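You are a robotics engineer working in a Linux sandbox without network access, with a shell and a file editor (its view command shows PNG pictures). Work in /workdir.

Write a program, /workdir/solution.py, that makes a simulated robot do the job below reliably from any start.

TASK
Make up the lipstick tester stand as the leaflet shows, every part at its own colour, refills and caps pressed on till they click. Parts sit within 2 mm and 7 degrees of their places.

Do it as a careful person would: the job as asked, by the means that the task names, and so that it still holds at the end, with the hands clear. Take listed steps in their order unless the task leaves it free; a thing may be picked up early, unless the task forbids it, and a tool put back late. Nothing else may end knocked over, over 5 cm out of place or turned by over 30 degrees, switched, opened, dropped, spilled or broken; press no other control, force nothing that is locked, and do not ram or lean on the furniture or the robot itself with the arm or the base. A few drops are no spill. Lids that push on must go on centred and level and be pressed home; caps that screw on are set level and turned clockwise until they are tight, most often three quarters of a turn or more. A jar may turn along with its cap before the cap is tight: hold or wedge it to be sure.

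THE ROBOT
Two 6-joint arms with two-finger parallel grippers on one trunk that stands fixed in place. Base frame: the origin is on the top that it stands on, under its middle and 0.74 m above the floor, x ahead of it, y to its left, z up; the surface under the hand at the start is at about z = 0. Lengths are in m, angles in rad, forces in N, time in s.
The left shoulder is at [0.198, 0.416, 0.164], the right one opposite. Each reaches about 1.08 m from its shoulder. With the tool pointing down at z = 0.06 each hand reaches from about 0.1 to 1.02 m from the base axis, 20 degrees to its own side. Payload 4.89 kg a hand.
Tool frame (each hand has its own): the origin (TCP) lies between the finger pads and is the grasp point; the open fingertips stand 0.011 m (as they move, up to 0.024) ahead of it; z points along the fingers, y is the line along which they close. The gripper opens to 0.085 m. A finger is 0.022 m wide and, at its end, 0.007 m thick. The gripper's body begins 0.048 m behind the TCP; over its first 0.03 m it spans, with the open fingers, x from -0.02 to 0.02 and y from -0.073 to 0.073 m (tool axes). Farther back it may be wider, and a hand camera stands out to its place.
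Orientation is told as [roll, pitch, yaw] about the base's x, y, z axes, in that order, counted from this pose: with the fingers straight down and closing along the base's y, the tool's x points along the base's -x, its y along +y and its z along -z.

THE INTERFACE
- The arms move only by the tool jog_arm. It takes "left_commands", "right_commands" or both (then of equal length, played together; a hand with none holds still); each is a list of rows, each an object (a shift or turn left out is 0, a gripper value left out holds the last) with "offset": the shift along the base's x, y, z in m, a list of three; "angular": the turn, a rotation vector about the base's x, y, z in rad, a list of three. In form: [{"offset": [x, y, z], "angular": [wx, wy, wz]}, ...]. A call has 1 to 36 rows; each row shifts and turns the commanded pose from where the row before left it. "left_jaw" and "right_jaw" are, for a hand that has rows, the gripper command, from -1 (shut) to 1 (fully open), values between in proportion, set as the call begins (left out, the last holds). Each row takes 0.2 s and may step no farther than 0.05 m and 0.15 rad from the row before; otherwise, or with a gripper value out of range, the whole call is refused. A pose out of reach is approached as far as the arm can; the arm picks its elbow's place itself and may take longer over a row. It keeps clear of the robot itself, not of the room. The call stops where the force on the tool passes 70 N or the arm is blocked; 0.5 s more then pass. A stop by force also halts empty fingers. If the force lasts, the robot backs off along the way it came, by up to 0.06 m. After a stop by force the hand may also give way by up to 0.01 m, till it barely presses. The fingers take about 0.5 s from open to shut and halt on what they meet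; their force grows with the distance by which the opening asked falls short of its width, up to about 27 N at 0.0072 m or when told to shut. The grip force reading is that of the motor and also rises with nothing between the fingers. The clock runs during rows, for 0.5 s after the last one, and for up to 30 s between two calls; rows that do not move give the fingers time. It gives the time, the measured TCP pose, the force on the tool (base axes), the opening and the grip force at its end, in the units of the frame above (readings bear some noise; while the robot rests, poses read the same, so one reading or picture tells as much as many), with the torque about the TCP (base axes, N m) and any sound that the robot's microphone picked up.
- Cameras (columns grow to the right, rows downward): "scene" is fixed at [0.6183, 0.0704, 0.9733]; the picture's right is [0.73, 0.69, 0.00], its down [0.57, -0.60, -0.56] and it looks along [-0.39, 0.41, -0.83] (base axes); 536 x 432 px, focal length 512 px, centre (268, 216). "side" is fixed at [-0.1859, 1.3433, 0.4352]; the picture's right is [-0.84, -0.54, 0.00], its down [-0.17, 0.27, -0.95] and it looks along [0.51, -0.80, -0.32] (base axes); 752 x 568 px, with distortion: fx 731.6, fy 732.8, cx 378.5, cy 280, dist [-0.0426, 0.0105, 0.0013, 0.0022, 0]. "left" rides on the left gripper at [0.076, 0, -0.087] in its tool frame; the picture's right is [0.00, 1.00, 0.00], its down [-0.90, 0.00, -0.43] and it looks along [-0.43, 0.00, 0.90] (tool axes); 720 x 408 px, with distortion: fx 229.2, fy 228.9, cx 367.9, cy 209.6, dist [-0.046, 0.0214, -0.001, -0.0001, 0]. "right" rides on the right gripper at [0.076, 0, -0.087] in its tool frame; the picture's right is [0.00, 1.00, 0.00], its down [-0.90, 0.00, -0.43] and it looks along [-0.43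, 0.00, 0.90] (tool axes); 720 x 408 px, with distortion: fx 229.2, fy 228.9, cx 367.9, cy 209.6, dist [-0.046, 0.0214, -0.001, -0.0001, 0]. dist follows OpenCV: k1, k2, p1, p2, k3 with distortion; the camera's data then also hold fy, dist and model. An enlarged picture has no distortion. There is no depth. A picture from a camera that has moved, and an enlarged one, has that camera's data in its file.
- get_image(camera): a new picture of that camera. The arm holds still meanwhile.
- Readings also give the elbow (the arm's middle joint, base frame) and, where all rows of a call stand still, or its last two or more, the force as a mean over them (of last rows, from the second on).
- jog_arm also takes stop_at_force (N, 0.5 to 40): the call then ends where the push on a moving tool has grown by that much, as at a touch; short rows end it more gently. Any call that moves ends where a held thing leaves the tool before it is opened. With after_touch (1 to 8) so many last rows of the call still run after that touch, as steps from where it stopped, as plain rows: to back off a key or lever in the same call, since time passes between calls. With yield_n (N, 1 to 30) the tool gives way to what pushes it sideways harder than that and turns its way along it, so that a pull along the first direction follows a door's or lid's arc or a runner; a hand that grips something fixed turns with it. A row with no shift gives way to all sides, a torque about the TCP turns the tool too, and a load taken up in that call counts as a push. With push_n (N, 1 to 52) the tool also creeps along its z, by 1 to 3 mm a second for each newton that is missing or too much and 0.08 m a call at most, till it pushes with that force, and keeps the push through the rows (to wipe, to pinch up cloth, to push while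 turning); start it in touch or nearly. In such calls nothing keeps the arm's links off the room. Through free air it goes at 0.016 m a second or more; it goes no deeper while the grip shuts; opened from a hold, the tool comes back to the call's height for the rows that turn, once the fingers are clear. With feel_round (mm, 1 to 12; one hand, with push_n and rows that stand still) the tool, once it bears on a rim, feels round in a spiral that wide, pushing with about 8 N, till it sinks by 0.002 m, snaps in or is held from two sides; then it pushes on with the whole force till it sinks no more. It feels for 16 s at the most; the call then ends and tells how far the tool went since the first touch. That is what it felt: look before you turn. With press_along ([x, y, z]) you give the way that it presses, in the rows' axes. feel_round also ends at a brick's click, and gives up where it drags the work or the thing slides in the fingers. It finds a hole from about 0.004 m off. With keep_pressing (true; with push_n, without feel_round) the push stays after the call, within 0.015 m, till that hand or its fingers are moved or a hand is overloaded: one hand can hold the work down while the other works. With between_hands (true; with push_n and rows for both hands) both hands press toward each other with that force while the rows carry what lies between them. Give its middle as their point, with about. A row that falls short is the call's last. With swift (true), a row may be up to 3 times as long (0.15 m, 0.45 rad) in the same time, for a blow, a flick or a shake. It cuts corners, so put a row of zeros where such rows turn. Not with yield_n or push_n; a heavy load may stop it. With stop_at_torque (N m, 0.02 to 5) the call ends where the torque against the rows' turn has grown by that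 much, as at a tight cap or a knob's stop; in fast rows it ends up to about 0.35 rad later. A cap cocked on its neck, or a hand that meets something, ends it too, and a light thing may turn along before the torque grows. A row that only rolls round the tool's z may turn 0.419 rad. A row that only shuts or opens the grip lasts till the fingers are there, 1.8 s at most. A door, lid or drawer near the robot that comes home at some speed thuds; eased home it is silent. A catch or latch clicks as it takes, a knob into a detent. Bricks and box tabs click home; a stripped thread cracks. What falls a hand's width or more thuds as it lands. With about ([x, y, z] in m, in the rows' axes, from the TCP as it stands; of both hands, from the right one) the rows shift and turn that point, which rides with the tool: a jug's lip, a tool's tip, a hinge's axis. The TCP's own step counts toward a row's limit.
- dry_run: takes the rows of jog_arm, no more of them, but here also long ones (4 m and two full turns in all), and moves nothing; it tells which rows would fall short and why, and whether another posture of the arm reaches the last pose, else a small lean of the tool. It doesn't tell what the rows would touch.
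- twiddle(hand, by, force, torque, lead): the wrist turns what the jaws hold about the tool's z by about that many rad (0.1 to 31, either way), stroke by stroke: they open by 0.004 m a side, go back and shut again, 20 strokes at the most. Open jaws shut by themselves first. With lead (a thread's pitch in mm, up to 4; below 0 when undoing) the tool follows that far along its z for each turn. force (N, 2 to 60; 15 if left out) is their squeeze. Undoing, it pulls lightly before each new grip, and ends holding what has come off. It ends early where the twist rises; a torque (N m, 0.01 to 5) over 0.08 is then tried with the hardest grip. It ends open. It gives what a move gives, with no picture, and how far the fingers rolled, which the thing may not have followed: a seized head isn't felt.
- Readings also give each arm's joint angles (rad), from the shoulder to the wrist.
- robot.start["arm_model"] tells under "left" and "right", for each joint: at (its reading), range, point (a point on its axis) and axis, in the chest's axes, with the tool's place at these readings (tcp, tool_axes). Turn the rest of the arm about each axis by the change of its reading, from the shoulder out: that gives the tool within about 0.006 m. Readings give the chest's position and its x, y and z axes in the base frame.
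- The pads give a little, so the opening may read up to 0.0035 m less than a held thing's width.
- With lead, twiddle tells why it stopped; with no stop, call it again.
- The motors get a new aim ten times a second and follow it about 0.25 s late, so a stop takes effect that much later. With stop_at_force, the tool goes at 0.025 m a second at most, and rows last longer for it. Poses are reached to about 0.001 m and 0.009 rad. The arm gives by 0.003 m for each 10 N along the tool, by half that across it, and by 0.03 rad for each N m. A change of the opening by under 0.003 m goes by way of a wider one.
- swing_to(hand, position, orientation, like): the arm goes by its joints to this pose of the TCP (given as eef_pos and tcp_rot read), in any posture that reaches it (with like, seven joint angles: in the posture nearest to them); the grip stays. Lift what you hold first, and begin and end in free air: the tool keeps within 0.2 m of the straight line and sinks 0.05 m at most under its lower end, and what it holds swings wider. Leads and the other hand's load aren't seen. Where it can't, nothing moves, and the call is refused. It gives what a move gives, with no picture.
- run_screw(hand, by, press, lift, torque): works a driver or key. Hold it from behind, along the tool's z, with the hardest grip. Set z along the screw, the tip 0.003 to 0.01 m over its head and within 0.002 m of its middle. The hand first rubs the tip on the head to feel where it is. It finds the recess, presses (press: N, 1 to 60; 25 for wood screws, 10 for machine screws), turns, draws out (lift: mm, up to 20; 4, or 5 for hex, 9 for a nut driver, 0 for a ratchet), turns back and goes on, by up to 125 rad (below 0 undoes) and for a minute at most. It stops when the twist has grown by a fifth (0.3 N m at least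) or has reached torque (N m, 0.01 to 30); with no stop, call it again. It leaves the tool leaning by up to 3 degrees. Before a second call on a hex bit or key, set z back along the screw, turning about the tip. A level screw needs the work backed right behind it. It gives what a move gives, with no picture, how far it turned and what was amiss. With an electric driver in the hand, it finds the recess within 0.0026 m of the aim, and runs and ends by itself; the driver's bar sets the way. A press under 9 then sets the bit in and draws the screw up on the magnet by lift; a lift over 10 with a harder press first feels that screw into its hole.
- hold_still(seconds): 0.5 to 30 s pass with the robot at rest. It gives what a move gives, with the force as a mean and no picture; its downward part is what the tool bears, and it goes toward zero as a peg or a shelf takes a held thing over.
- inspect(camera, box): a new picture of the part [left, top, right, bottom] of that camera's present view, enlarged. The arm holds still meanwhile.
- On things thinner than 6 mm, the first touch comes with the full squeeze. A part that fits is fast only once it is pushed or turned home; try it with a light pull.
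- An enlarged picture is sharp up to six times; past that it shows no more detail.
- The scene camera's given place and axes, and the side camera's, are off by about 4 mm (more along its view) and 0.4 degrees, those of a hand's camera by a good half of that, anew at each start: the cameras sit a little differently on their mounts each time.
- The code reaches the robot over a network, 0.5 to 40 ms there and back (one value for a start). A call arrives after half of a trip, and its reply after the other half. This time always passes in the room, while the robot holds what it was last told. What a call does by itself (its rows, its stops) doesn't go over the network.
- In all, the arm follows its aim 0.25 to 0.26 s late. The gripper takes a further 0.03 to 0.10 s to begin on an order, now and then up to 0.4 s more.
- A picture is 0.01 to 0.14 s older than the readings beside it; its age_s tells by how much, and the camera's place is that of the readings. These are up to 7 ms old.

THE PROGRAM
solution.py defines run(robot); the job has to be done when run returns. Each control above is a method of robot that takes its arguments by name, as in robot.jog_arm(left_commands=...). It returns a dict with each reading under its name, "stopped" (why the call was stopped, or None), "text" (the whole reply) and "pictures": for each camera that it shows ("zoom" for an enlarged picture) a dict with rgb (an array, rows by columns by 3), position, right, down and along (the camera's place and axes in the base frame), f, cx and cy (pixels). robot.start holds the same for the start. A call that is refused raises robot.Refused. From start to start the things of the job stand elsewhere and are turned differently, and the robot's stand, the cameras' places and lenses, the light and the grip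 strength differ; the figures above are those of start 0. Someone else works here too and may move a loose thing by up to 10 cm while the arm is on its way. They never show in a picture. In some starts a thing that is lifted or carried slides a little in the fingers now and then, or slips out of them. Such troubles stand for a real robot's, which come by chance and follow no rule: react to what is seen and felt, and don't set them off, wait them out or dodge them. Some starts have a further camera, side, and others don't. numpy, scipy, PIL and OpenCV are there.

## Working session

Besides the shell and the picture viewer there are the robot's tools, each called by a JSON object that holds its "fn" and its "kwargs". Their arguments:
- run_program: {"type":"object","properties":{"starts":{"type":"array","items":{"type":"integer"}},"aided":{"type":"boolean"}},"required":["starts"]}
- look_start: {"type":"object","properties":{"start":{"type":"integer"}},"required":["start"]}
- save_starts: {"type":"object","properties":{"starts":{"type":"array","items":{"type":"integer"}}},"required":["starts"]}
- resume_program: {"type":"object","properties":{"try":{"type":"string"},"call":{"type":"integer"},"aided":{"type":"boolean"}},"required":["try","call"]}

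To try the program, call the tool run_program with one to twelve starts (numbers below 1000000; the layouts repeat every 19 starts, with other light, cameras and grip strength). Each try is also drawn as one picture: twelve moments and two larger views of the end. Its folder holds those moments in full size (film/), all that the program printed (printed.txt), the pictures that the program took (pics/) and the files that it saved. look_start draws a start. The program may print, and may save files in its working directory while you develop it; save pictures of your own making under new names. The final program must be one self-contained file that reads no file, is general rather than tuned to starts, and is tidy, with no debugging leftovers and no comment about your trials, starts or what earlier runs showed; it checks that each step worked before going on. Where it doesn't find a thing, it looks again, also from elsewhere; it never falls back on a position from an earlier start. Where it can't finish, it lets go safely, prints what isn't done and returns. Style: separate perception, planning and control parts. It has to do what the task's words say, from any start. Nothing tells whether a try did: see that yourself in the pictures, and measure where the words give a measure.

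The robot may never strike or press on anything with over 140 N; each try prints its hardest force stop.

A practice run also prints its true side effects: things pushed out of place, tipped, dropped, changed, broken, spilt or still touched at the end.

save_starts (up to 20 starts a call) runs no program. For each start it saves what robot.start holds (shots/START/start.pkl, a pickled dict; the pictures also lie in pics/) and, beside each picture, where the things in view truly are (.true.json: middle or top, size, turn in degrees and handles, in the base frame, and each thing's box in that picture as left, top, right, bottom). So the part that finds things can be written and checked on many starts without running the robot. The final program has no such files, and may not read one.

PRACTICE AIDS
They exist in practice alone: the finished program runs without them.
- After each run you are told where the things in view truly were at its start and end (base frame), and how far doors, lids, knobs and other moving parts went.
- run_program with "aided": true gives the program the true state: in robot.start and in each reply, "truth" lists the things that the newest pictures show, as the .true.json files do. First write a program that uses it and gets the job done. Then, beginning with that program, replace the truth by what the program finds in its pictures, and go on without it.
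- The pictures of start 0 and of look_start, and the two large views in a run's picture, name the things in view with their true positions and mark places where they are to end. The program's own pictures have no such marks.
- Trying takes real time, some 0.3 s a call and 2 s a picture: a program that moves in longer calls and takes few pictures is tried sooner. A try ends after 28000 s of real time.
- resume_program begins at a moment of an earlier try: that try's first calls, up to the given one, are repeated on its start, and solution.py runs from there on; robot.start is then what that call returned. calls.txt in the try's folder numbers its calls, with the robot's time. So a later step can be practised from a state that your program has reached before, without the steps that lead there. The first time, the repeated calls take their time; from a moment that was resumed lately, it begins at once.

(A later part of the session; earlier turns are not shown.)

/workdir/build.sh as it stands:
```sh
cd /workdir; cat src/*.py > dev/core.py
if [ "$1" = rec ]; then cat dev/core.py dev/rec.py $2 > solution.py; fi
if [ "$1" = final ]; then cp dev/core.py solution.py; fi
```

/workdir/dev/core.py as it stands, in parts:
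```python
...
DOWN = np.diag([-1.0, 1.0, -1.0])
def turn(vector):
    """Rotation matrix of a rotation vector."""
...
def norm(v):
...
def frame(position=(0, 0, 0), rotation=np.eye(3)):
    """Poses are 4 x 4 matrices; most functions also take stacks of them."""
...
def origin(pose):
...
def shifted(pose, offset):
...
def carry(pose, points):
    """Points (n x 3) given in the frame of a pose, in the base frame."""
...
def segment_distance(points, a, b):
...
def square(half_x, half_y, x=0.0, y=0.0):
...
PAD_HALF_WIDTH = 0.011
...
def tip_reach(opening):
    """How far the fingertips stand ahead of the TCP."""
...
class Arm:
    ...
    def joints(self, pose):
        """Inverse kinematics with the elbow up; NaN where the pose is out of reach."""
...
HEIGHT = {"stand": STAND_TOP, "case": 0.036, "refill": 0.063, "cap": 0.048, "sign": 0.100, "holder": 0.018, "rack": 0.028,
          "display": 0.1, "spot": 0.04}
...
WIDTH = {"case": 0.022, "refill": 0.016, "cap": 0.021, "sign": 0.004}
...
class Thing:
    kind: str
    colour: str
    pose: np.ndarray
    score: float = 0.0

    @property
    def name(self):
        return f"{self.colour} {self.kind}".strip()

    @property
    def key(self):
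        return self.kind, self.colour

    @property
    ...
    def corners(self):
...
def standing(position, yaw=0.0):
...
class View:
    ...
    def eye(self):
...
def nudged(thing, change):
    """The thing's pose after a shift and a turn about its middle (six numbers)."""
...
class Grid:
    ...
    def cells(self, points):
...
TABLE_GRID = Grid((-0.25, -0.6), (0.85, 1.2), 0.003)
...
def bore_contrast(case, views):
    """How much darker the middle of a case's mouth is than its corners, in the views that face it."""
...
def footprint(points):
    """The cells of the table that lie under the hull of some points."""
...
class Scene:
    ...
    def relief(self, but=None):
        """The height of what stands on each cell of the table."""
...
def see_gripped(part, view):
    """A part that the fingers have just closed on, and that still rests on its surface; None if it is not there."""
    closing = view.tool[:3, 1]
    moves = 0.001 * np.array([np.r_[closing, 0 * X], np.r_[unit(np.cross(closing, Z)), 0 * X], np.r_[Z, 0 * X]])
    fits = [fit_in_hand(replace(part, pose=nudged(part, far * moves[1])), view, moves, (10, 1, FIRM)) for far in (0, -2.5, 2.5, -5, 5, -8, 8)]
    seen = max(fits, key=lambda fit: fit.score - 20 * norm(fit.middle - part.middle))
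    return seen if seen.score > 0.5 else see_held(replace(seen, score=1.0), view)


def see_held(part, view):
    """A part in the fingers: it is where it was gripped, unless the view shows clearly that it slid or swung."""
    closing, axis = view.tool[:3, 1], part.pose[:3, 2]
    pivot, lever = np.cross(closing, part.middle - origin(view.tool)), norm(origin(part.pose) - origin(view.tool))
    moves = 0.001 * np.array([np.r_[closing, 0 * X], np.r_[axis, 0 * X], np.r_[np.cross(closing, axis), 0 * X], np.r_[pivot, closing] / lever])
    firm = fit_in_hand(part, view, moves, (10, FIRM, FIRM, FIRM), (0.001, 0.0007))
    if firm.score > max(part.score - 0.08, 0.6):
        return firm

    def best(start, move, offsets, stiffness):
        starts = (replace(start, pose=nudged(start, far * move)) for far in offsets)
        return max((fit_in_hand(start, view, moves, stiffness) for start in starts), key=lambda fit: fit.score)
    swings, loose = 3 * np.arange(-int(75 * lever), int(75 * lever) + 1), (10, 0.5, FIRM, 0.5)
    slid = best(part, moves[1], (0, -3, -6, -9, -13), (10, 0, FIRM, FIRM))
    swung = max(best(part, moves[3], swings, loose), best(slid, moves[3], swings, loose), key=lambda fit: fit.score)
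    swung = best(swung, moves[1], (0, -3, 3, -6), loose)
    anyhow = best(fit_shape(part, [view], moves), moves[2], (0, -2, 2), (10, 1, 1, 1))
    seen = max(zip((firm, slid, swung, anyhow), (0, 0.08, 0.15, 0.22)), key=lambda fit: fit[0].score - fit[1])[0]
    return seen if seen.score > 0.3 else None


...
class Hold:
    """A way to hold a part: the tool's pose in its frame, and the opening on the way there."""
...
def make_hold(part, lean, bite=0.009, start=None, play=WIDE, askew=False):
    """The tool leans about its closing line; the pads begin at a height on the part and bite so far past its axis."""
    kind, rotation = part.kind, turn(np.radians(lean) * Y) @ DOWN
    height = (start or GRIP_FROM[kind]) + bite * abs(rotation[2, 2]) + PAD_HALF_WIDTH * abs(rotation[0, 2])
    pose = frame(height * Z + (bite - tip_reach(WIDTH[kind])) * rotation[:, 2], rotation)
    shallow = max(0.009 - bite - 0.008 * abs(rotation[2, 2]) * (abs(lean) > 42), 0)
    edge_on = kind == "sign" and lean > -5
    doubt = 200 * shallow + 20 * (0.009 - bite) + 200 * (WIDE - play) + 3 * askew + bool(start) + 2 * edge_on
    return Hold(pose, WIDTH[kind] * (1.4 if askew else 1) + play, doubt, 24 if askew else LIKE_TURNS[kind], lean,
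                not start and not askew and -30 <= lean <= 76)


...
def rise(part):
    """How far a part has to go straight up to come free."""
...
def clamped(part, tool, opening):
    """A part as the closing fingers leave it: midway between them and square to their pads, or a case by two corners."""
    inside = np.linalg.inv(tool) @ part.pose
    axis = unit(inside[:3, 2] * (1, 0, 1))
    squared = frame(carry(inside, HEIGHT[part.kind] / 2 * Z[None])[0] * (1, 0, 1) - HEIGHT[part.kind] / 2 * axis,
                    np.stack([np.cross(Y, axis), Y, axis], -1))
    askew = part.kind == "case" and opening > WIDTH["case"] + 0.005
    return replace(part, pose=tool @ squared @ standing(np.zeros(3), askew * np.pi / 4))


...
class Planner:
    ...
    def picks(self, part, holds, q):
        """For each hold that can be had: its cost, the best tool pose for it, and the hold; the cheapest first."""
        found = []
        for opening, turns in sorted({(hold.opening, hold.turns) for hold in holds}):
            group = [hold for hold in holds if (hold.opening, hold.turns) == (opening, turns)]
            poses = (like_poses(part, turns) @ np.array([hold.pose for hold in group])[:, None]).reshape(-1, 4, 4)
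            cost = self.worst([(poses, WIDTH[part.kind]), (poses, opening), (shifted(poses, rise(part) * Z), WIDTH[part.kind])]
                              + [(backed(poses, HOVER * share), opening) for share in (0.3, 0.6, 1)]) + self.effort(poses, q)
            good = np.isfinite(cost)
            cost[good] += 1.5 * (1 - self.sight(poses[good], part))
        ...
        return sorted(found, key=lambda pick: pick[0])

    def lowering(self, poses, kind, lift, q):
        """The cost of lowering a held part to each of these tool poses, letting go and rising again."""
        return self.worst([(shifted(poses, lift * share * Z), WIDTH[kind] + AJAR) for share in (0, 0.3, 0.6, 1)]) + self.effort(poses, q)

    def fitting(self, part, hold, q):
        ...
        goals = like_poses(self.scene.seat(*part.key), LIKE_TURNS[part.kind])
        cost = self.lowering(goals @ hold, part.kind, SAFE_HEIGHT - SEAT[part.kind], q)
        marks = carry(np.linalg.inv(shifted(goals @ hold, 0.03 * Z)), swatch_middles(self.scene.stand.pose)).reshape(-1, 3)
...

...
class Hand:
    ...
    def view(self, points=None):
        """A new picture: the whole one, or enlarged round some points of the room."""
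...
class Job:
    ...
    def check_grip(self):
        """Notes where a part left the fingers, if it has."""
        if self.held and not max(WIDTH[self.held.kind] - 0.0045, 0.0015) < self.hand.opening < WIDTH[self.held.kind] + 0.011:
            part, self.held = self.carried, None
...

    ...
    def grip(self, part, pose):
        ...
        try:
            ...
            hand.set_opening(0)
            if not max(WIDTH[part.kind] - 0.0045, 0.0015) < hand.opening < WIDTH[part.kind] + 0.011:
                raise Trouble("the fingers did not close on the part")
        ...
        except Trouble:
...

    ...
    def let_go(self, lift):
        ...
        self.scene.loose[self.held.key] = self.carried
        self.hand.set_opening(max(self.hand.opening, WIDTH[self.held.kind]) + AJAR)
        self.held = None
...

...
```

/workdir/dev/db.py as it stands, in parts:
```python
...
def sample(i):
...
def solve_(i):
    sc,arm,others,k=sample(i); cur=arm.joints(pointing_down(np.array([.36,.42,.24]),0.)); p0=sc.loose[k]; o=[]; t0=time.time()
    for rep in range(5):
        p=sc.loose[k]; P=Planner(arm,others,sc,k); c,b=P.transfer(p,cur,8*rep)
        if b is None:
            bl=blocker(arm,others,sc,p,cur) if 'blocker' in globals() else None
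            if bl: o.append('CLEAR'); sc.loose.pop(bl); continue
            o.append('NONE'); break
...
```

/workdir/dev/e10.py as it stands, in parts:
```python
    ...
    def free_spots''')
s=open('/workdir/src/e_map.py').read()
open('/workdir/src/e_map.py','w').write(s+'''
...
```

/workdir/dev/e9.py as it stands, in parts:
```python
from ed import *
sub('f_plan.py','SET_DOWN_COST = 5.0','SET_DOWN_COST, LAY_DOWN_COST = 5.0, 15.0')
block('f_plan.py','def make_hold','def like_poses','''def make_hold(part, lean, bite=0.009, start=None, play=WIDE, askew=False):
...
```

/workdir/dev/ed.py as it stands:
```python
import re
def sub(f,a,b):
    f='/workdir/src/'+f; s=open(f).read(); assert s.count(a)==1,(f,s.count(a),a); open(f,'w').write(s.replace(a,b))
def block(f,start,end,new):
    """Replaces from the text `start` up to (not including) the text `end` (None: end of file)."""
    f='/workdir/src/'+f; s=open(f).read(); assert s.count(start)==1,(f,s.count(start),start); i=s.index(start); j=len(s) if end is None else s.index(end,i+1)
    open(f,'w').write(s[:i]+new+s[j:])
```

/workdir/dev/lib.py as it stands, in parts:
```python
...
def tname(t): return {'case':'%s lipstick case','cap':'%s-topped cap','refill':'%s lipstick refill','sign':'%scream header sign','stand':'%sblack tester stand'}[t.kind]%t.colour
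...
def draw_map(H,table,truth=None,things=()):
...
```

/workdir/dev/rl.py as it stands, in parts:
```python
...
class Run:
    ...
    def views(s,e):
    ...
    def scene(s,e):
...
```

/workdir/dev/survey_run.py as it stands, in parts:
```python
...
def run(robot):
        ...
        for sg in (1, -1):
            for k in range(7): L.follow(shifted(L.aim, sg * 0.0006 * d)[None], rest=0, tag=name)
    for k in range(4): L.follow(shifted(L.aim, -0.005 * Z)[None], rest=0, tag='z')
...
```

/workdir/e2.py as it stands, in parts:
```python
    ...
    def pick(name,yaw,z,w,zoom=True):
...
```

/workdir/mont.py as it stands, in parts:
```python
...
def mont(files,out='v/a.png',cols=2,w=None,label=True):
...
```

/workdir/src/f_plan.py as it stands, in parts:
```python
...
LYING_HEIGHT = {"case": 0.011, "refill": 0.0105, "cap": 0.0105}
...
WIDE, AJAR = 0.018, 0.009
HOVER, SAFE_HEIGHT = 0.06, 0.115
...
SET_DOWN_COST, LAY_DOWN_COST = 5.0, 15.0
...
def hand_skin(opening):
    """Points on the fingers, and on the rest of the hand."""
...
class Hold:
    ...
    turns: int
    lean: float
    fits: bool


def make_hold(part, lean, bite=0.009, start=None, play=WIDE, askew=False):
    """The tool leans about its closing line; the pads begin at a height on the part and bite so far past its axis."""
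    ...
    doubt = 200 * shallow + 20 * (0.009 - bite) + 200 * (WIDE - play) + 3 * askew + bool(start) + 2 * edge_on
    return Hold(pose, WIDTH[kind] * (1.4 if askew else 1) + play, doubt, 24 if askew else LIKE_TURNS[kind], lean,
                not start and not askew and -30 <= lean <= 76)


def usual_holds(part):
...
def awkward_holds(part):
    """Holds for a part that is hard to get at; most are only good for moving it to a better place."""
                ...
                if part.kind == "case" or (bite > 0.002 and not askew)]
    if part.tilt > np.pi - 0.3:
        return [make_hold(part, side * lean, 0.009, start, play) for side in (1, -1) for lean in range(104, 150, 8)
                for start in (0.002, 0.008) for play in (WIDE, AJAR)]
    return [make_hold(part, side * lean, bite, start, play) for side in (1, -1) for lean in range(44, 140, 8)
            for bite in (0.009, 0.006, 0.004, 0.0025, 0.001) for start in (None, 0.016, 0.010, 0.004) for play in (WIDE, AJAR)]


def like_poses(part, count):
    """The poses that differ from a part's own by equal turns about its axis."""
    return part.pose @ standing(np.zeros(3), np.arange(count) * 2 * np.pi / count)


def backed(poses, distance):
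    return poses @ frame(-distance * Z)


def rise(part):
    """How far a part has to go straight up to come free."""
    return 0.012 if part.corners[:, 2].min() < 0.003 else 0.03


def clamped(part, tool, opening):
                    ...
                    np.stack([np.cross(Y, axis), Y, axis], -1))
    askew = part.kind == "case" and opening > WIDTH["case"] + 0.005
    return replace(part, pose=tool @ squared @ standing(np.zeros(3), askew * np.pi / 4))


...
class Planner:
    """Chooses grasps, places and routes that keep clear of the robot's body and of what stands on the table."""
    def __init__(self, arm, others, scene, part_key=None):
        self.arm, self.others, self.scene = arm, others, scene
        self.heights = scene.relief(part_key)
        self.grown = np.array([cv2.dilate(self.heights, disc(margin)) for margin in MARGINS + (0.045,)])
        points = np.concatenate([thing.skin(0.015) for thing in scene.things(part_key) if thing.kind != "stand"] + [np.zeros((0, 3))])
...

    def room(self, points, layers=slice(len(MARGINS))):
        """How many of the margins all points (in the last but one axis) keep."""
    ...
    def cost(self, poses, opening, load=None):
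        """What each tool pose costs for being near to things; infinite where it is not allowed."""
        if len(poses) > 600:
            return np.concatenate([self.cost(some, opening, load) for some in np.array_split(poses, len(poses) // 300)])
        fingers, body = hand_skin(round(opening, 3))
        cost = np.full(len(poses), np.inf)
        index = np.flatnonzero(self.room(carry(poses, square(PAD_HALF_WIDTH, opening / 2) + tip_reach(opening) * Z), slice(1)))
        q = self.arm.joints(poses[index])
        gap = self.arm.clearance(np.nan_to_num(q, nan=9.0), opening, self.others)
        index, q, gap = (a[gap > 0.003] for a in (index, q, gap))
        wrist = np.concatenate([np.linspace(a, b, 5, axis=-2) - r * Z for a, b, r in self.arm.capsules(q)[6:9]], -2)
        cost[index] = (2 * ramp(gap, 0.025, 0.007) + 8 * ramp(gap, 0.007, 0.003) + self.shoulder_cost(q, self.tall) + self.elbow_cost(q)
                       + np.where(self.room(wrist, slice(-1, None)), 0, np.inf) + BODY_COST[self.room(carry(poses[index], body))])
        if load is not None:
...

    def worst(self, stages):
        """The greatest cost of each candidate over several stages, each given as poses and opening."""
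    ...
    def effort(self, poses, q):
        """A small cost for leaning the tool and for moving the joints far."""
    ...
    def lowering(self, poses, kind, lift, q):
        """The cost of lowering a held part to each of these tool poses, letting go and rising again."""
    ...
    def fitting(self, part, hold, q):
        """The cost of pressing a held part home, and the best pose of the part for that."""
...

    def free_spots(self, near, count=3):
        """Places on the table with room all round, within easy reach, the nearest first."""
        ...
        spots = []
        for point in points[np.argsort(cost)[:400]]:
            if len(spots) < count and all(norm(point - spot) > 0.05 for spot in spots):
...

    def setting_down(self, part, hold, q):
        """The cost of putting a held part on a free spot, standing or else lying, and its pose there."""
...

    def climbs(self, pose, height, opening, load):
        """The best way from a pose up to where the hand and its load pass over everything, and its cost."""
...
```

View /workdir/v/a.png

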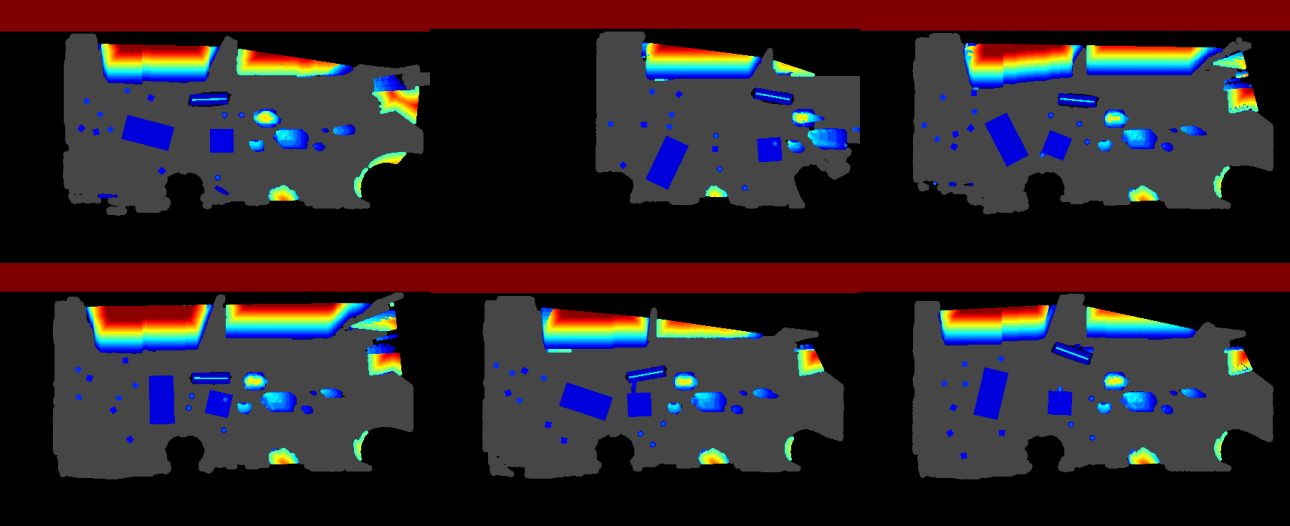

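```bash
cd /workdir/dev && python3 - <<'E'
from ed import *
block('f_plan.py','''    if part.tilt > np.pi - 0.3:''','def like_poses(','''    if part.tilt > np.pi - 0.3:
        return [make_hold(part, side * lean, bite, start, play) for side in (1, -1) for lean in (120, 132, 144, 162, 180)
                for bite in (0.009, 0.004, 0.001) for start in (0.002, 0.008) for play in (WIDE, AJAR)]
    return [make_hold(part, side * lean, bite, start, play) for side in (1, -1) for lean in range(28, 156, 8)
            for bite in (0.008, 0.004, 0.001, -0.001) for start in (None, 0.016, 0.010, 0.004) for play in (WIDE, AJAR)]


def ways_to_hold(part):
    """Families of holds, the better ones first, each with the part as the closing fingers will turn it."""
    yield part, usual_holds(part)
    yield part, awkward_holds(part)
    if part.kind != "sign" and abs(part.pose[2, 2]) < 0.2 and part.corners[:, 2].min() < 0.003:
        for skew in np.radians([20, -20, 40, -40]):
            play = AJAR + (2 * PAD_HALF_WIDTH * abs(np.sin(skew)) + WIDTH[part.kind]) / np.cos(skew) - WIDTH[part.kind]
            holds = [make_hold(part, side * lean, bite, HEIGHT[part.kind] / 2 - PAD_HALF_WIDTH + 0.003 * (part.kind == "refill"), play)
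                     for side in (1, -1) for lean in range(28, 156, 8) for bite in (0.005, 0.001)]
            yield replace(part, pose=nudged(part, np.r_[0 * X, skew * Z])), [replace(hold, doubt=3 + 5 * abs(skew)) for hold in holds]


''')
sub('f_plan.py','''    askew = part.kind == "case" and opening''','''    askew = part.kind == "case" and part.tilt < 0.3 and opening''')
sub('f_plan.py','''        if len(poses) > 600:
            return np.concatenate([self.cost(some, opening, load) for some in np.array_split(poses, len(poses) // 300)])
        fingers, body = hand_skin(round(opening, 3))
        cost = np.full(len(poses), np.inf)
        index = np.flatnonzero(self.room(carry(poses, square(PAD_HALF_WIDTH, opening / 2) + tip_reach(opening) * Z), slice(1)))
''','''        fingers, body = hand_skin(round(opening, 3))
        cost = np.full(len(poses), np.inf)
        outposts = np.concatenate([square(PAD_HALF_WIDTH, opening / 2 + out) + (tip_reach(opening) - back) * Z
                                   for out, back in ((0, 0), (0.008, 0), (0.015, 0.01), (0.03, 0.036))])
        index = np.flatnonzero(self.room(carry(poses, outposts), slice(1)))
        if len(index) > 600:
            cost[index] = np.concatenate([self.cost(poses[some], opening, load) for some in np.array_split(index, len(index) // 300)])
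            return cost
''')
block('f_plan.py','    def setting_down(self, part, hold, q):','    def climbs(self','''    def resting_poses(self, part, q):
        """Poses for a part on free spots: upright, lying and on its head, each with the cost of going on from there."""
        if part.key not in self.rests:
            spots = standing(np.reshape(self.free_spots(part.middle * (1, 1, 0)), (-1, 1, 3)), np.radians(np.arange(0, 360, 15))).reshape(-1, 4, 4)
            level = frame(LYING_HEIGHT[part.kind] * Z - HEIGHT[part.kind] / 2 * X, turn(np.pi / 2 * Y))
            lying = (spots[:, None] @ level @ standing(np.zeros(3), np.arange(4) * np.pi / 2)).reshape(-1, 4, 4)
            hold = make_hold(part, 56, 0.0025)
            onward = self.worst([(backed(lying @ hold.pose, far), hold.opening) for far in (0, HOVER)]) + self.effort(lying @ hold.pose, q)
            self.rests[part.key] = (np.concatenate([spots, lying, spots @ frame(HEIGHT[part.kind] * Z, DOWN)]),
                                    np.r_[np.zeros(len(spots)), LAY_DOWN_COST + onward.reshape(-1, 4).min(1).repeat(4), np.full(len(spots), 3 * LAY_DOWN_COST)])
        return self.rests[part.key]

    def setting_down(self, part, hold, q):
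        """The cost of putting a held part on a free spot, and its pose there."""
        goals, onward = self.resting_poses(part, q)
        cost = self.lowering(goals @ hold, part.kind, 0.04, q) + onward
        return (cost.min(), goals[cost.argmin()]) if len(goals) else (np.inf, None)

    def transfer(self, part, q, reluctance=0.0, homeward=True):
        """The best way to take a part: its cost, then the tool's pose, the hold and whether it can go home in that hold."""
        least, best, detour = np.inf, None, None
        for turned, holds in ways_to_hold(part):
            picks = self.picks(turned, holds, q) if least > SET_DOWN_COST + 3 + LAY_DOWN_COST * (turned is not part) else []
            for cost, pose, hold in picks:
                if homeward and hold.fits and cost < least:
                    cost += self.fitting(part, hold.pose, self.arm.joints(pose))[0]
                    if cost < least:
                        least, best = cost, (pose, hold, True)
            if part.kind == "sign" or least < SET_DOWN_COST + 2:
                continue
            upright = replace(part, pose=np.eye(4))
            detour = detour or SET_DOWN_COST + reluctance + min(20, *(self.fitting(part, hold.pose, q)[0] for hold in usual_holds(upright)))
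            for cost, pose, hold in sorted({(pick[2].lean, pick[2].bite > 0.005): pick for pick in picks[::-1]}.values(), key=lambda pick: pick[0]):
                if cost + detour < least:
                    cost += detour + self.setting_down(part, hold.pose, self.arm.joints(pose))[0]
                    if cost < least:
                        least, best = cost, (pose, hold, False)
        return least, best

    def blocker(self, part, q):
        """The loose neighbour that is most in the way of taking a part, if it could be taken without such neighbours."""
        near = [other for other in self.scene.loose.values()
                if other.key != part.key and other.kind != "sign" and norm(other.middle - part.middle) < 0.12]
        cleared = replace(self.scene, loose={key: other for key, other in self.scene.loose.items() if other not in near})
        plan = near and Planner(self.arm, self.others, cleared, part.key).transfer(part, q)[1]
        if not plan:
            return None
        hand = carry(plan[0], np.concatenate(hand_skin(round(plan[1].opening, 3))))
        return min(near, key=lambda other: segment_distance(hand, *other.ends).min())

''')
sub('f_plan.py','''    lean: float
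    fits: bool''','''    lean: float
    bite: float
    fits: bool''')
sub('f_plan.py','''LIKE_TURNS[kind], lean,
''','''LIKE_TURNS[kind], lean, bite,
''')
sub('f_plan.py','''        self.heights = scene.relief(part_key)
''','''        self.heights, self.rests = scene.relief(part_key), {}
''')
sub('f_plan.py','def free_spots(self, near, count=3):','def free_spots(self, near, count=5):')
sub('f_plan.py','np.argsort(cost)[:400]]','np.argsort(cost)[:800]]')
E
python3 - <<'E'
s=open('/workdir/dev/db.py').read()
s=s.replace("bl=blocker(arm,others,sc,p,cur) if 'blocker' in globals() else None","bl=P.blocker(p,cur)").replace("if bl: o.append('CLEAR'); sc.loose.pop(bl); continue","""if bl:
                P=Planner(arm,others,sc,bl.key); b=P.transfer(bl,cur,0,False)[1]
                if b: o.append('CLEAR'); sc.loose[bl.key]=replace(bl,pose=P.setting_down(bl,b[1].pose,cur)[1]); continue""").replace("range(5)","range(7)")
open('/workdir/dev/db.py','w').write(s)
E
cd .. && sh build.sh && cd dev && export OMP_NUM_THREADS=1; time (python3 db.py 0 160 2 > o1.txt &  python3 db.py 1 160 2 > o2.txt; wait); cat o1.txt o2.txt
```

```text
90 refill [0.34 0.55] r0.31 t97 dir-134 ['NONE']
104 cap [0.32 0.59] r0.31 t90 dir141 ['NONE']
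{1: 42, 2: 35, 'clear': 1, 'NONE': 2} worst 7s
31 refill [0.21 0.2 ] r0.27 t97 dir-61 ['NONE']
91 cap [0.11 0.61] r0.20 t90 dir-134 ['NONE']
109 refill [0.26 0.39] r0.20 t97 dir8 ['NONE']
119 refill [0.16 0.09] r0.35 t97 dir-14 ['NONE']
{1: 46, 2: 30, 'NONE': 4} worst 8s
real	2m39.735s
user	4m56.493s
sys	0m4.573s
```

```bash
cd /workdir/dev && cat > t1.py <<'E'
from db import *
ims=[]
for i in eval(sys.argv[1]):
    sc,arm,others,k=sample(i); p=sc.loose[k]; H=sc.relief(k); H[footprint(p.corners)]=.085; x,y=np.int32(TABLE_GRID.cells(p.middle))
    H=np.pad(H,60)[y+10:y+110,x+10:x+110]; ims.append(cv2.resize(np.ascontiguousarray(draw_map(H,np.pad(sc.table,60)[y+10:y+110,x+10:x+110])),None,fx=2,fy=2,interpolation=0))
mont(ims,'/workdir/v/a.png',6,w=200)
E
python3 t1.py 90,104,31,91,109,119
```

```text
(no output)
```

View /workdir/v/a.png

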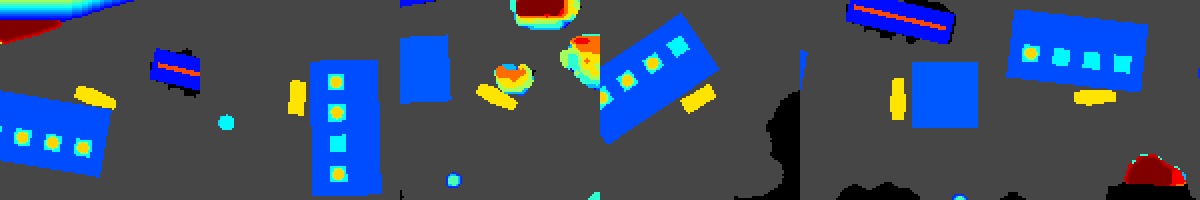

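```bash
cd /workdir/dev && python3 - <<'E'
from ed import *
sub('f_plan.py','''    pose: np.ndarray
    opening: float
    doubt''','''    pose: np.ndarray
    width: float
    opening: float
    doubt''')
sub('f_plan.py','''    return Hold(pose, WIDTH[kind] * (1.4''','''    return Hold(pose, WIDTH[kind], WIDTH[kind] * (1.4''')
sub('f_plan.py','''def ways_to_hold(part):''','''def endwise_holds(part):
    """Holds by the two ends, for a part that lies along something; a refill's bullet is touched only as a last resort."""
    length = HEIGHT[part.kind]
    return [Hold(frame(length / 2 * Z + (bite - tip_reach(length)) * X + aside * Y, np.array([side * Y, side * Z, X]).T),
                 length, length + play, 2 + 200 * (WIDE - play) + 20 * (part.kind == "refill"), 24, 0, bite, False)
            for side in (1, -1) for aside in (0, 0.007, -0.007) for bite in (0.006, 0.002) for play in (WIDE, AJAR)]


def span(part, tool):
    """How far apart a part keeps the fingers."""
    return (HEIGHT if abs(part.pose[:3, 2] @ tool[:3, 1]) > 0.85 else WIDTH)[part.kind]


def fills(opening, part, tool):
    return max(span(part, tool) - 0.0055, 0.0015) < opening < span(part, tool) + 0.011


def ways_to_hold(part):''')
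sub('f_plan.py','''    if part.kind != "sign" and abs(part.pose[2, 2]) < 0.2 and part.corners[:, 2].min() < 0.003:
''','''    if part.kind != "sign" and abs(part.pose[2, 2]) < 0.6:
        yield replace(part), endwise_holds(part)
    if part.kind != "sign" and abs(part.pose[2, 2]) < 0.2:
''')
sub('f_plan.py','''    inside = np.linalg.inv(tool) @ part.pose
    axis =''','''    inside = np.linalg.inv(tool) @ part.pose
    if span(part, tool) > WIDTH[part.kind]:
        return replace(part, pose=shifted(part.pose, tool[:3, 1] * ((origin(tool) - part.middle) @ tool[:3, 1])))
    axis =''')
sub('f_plan.py','''        for opening, turns in sorted({(hold.opening, hold.turns) for hold in holds}):
            group = [hold for hold in holds if (hold.opening, hold.turns) == (opening, turns)]
''','''        for width, opening, turns in sorted({(hold.width, hold.opening, hold.turns) for hold in holds}):
            group = [hold for hold in holds if (hold.width, hold.opening, hold.turns) == (width, opening, turns)]
''')
sub('f_plan.py','''self.worst([(poses, WIDTH[part.kind]), (poses, opening), (shifted(poses, rise(part) * Z), WIDTH[part.kind])]''','''self.worst([(poses, opening), (poses, width), (shifted(poses, rise(part) * Z), width)]''')
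sub('f_plan.py','''    def lowering(self, poses, kind, lift, q):
        """The cost of lowering a held part to each of these tool poses, letting go and rising again."""
        return self.worst([(shifted(poses, lift * share * Z), WIDTH[kind] + AJAR) for share in (0, 0.3, 0.6, 1)]) + self.effort(poses, q)
''','''    def lowering(self, part, goals, hold, lift, q):
        """The cost of lowering a held part to each of these goals, letting go and rising again."""
        poses, opening = goals @ hold, span(part, part.pose @ hold) + AJAR
        return self.worst([(shifted(poses, lift * share * Z), opening) for share in (0, 0.3, 0.6, 1)]) + self.effort(poses, q)
''')
sub('f_plan.py','self.lowering(goals @ hold, part.kind, SAFE','self.lowering(part, goals, hold, SAFE')
sub('f_plan.py','self.lowering(goals @ hold, part.kind, 0.04','self.lowering(part, goals, hold, 0.04')
sub('h_job.py','''        if self.held and not max(WIDTH[self.held.kind] - 0.0045, 0.0015) < self.hand.opening < WIDTH[self.held.kind] + 0.011:''','''        if self.held and not fills(self.hand.opening, self.carried, self.hand.pose):''')
sub('h_job.py','''            if not max(WIDTH[part.kind] - 0.0045, 0.0015) < hand.opening < WIDTH[part.kind] + 0.011:''','''            if not fills(hand.opening, part, hand.pose):''')
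sub('h_job.py','max(self.hand.opening, WIDTH[self.held.kind]) + AJAR','max(self.hand.opening, span(self.carried, self.hand.pose)) + AJAR')
sub('e_map.py','''    closing, axis = view.tool[:3, 1], part.pose[:3, 2]
''','''    closing = view.tool[:3, 1]
    axis = max(part.pose[:3, 2], -view.tool[:3, 2], key=lambda way: abs(way @ closing) < 0.85)
''')
E
cd .. && sh build.sh && cd dev && export OMP_NUM_THREADS=1; python3 db.py '90,104,31,91,109,119'; cat > t1.py <<'E'
from rl import *
from core import *
res={}
for f in sorted(glob.glob('/workdir/runs/01[35]_*/rec.pkl')):
    name=f.split('/')[-2]; R=Run(name)
    for e in R.events:
        if e[0] in('see_loose','see_seated') and e[3] and e[3].kind=='case' and e[3].tilt<.2:
            T=e[5][tname(e[3])]; V=R.views(e); res.setdefault((e[0],e[3].colour,T['tilt']>90),[]).append(round(float(bore_contrast(e[3],V)),2))
for k,a in sorted(res.items()): print(k,sorted(a))
E
python3 t1.py
```

```text
31 refill [0.21 0.2 ] r0.27 t97 dir-61 ['NONE']
109 refill [0.26 0.39] r0.20 t97 dir8 ['NONE']
{2: 4, 'NONE': 2} worst 1s
('see_loose', 'orange', False) [0.48, 0.49, 0.55, 0.59, 0.61, 0.68, 0.7, 0.71, 0.71, 0.74]
('see_loose', 'pink', False) [0.45, 0.6, 0.66, 0.68, 0.68, 0.68, 0.72, 0.74, 0.84]
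('see_loose', 'purple', False) [0.34, 0.6, 0.63, 0.69, 0.73, 0.75, 0.84, 0.85]
('see_loose', 'purple', True) [0.0]
('see_loose', 'red', False) [0.55, 0.61, 0.66, 0.66, 0.69, 0.7, 0.74, 0.75, 0.78, 0.85]
('see_seated', 'orange', False) [0.58, 0.68, 0.72, 0.72, 0.77, 0.83, 0.88]
('see_seated', 'orange', True) [-0.22, 0.0, -0.0, 0.01, 0.02, 0.02]
('see_seated', 'pink', False) [0.63, 0.72, 0.75, 0.75, 0.79, 0.87, 0.89]
('see_seated', 'purple', False) [0.26, 0.54, 0.67, 0.67, 0.69, 0.8, 0.86, 0.88, 0.9, 0.9, 0.91, 0.91]
('see_seated', 'purple', True) [-0.0]
('see_seated', 'red', False) [-0.15, 0.75, 0.77, 0.78, 0.81, 0.82, 0.83, 0.86, 0.89, 0.9]
```

```bash
cd /workdir; ls; wc -l src/*; cat build.sh
```

```text
build.sh
col1.py
col2.py
col3.py
col4.py
dev
e1.py
e2.py
exp_head.py
geo1.py
geo2.py
hm.py
hm2.py
kin0.py
kin_core.py
mont.py
obs.pkl
pics
runs
shots
solution.py
src
start0
t1.py
v
   276 src/a_base.py
    99 src/b_things.py
   336 src/c_see.py
   263 src/d_fine.py
   250 src/e_map.py
   376 src/f_plan.py
   111 src/g_hand.py
   390 src/h_job.py
  2101 total
cd /workdir; cat src/*.py > dev/core.py
if [ "$1" = rec ]; then cat dev/core.py dev/rec.py $2 > solution.py; fi
if [ "$1" = final ]; then cp dev/core.py solution.py; fi
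```

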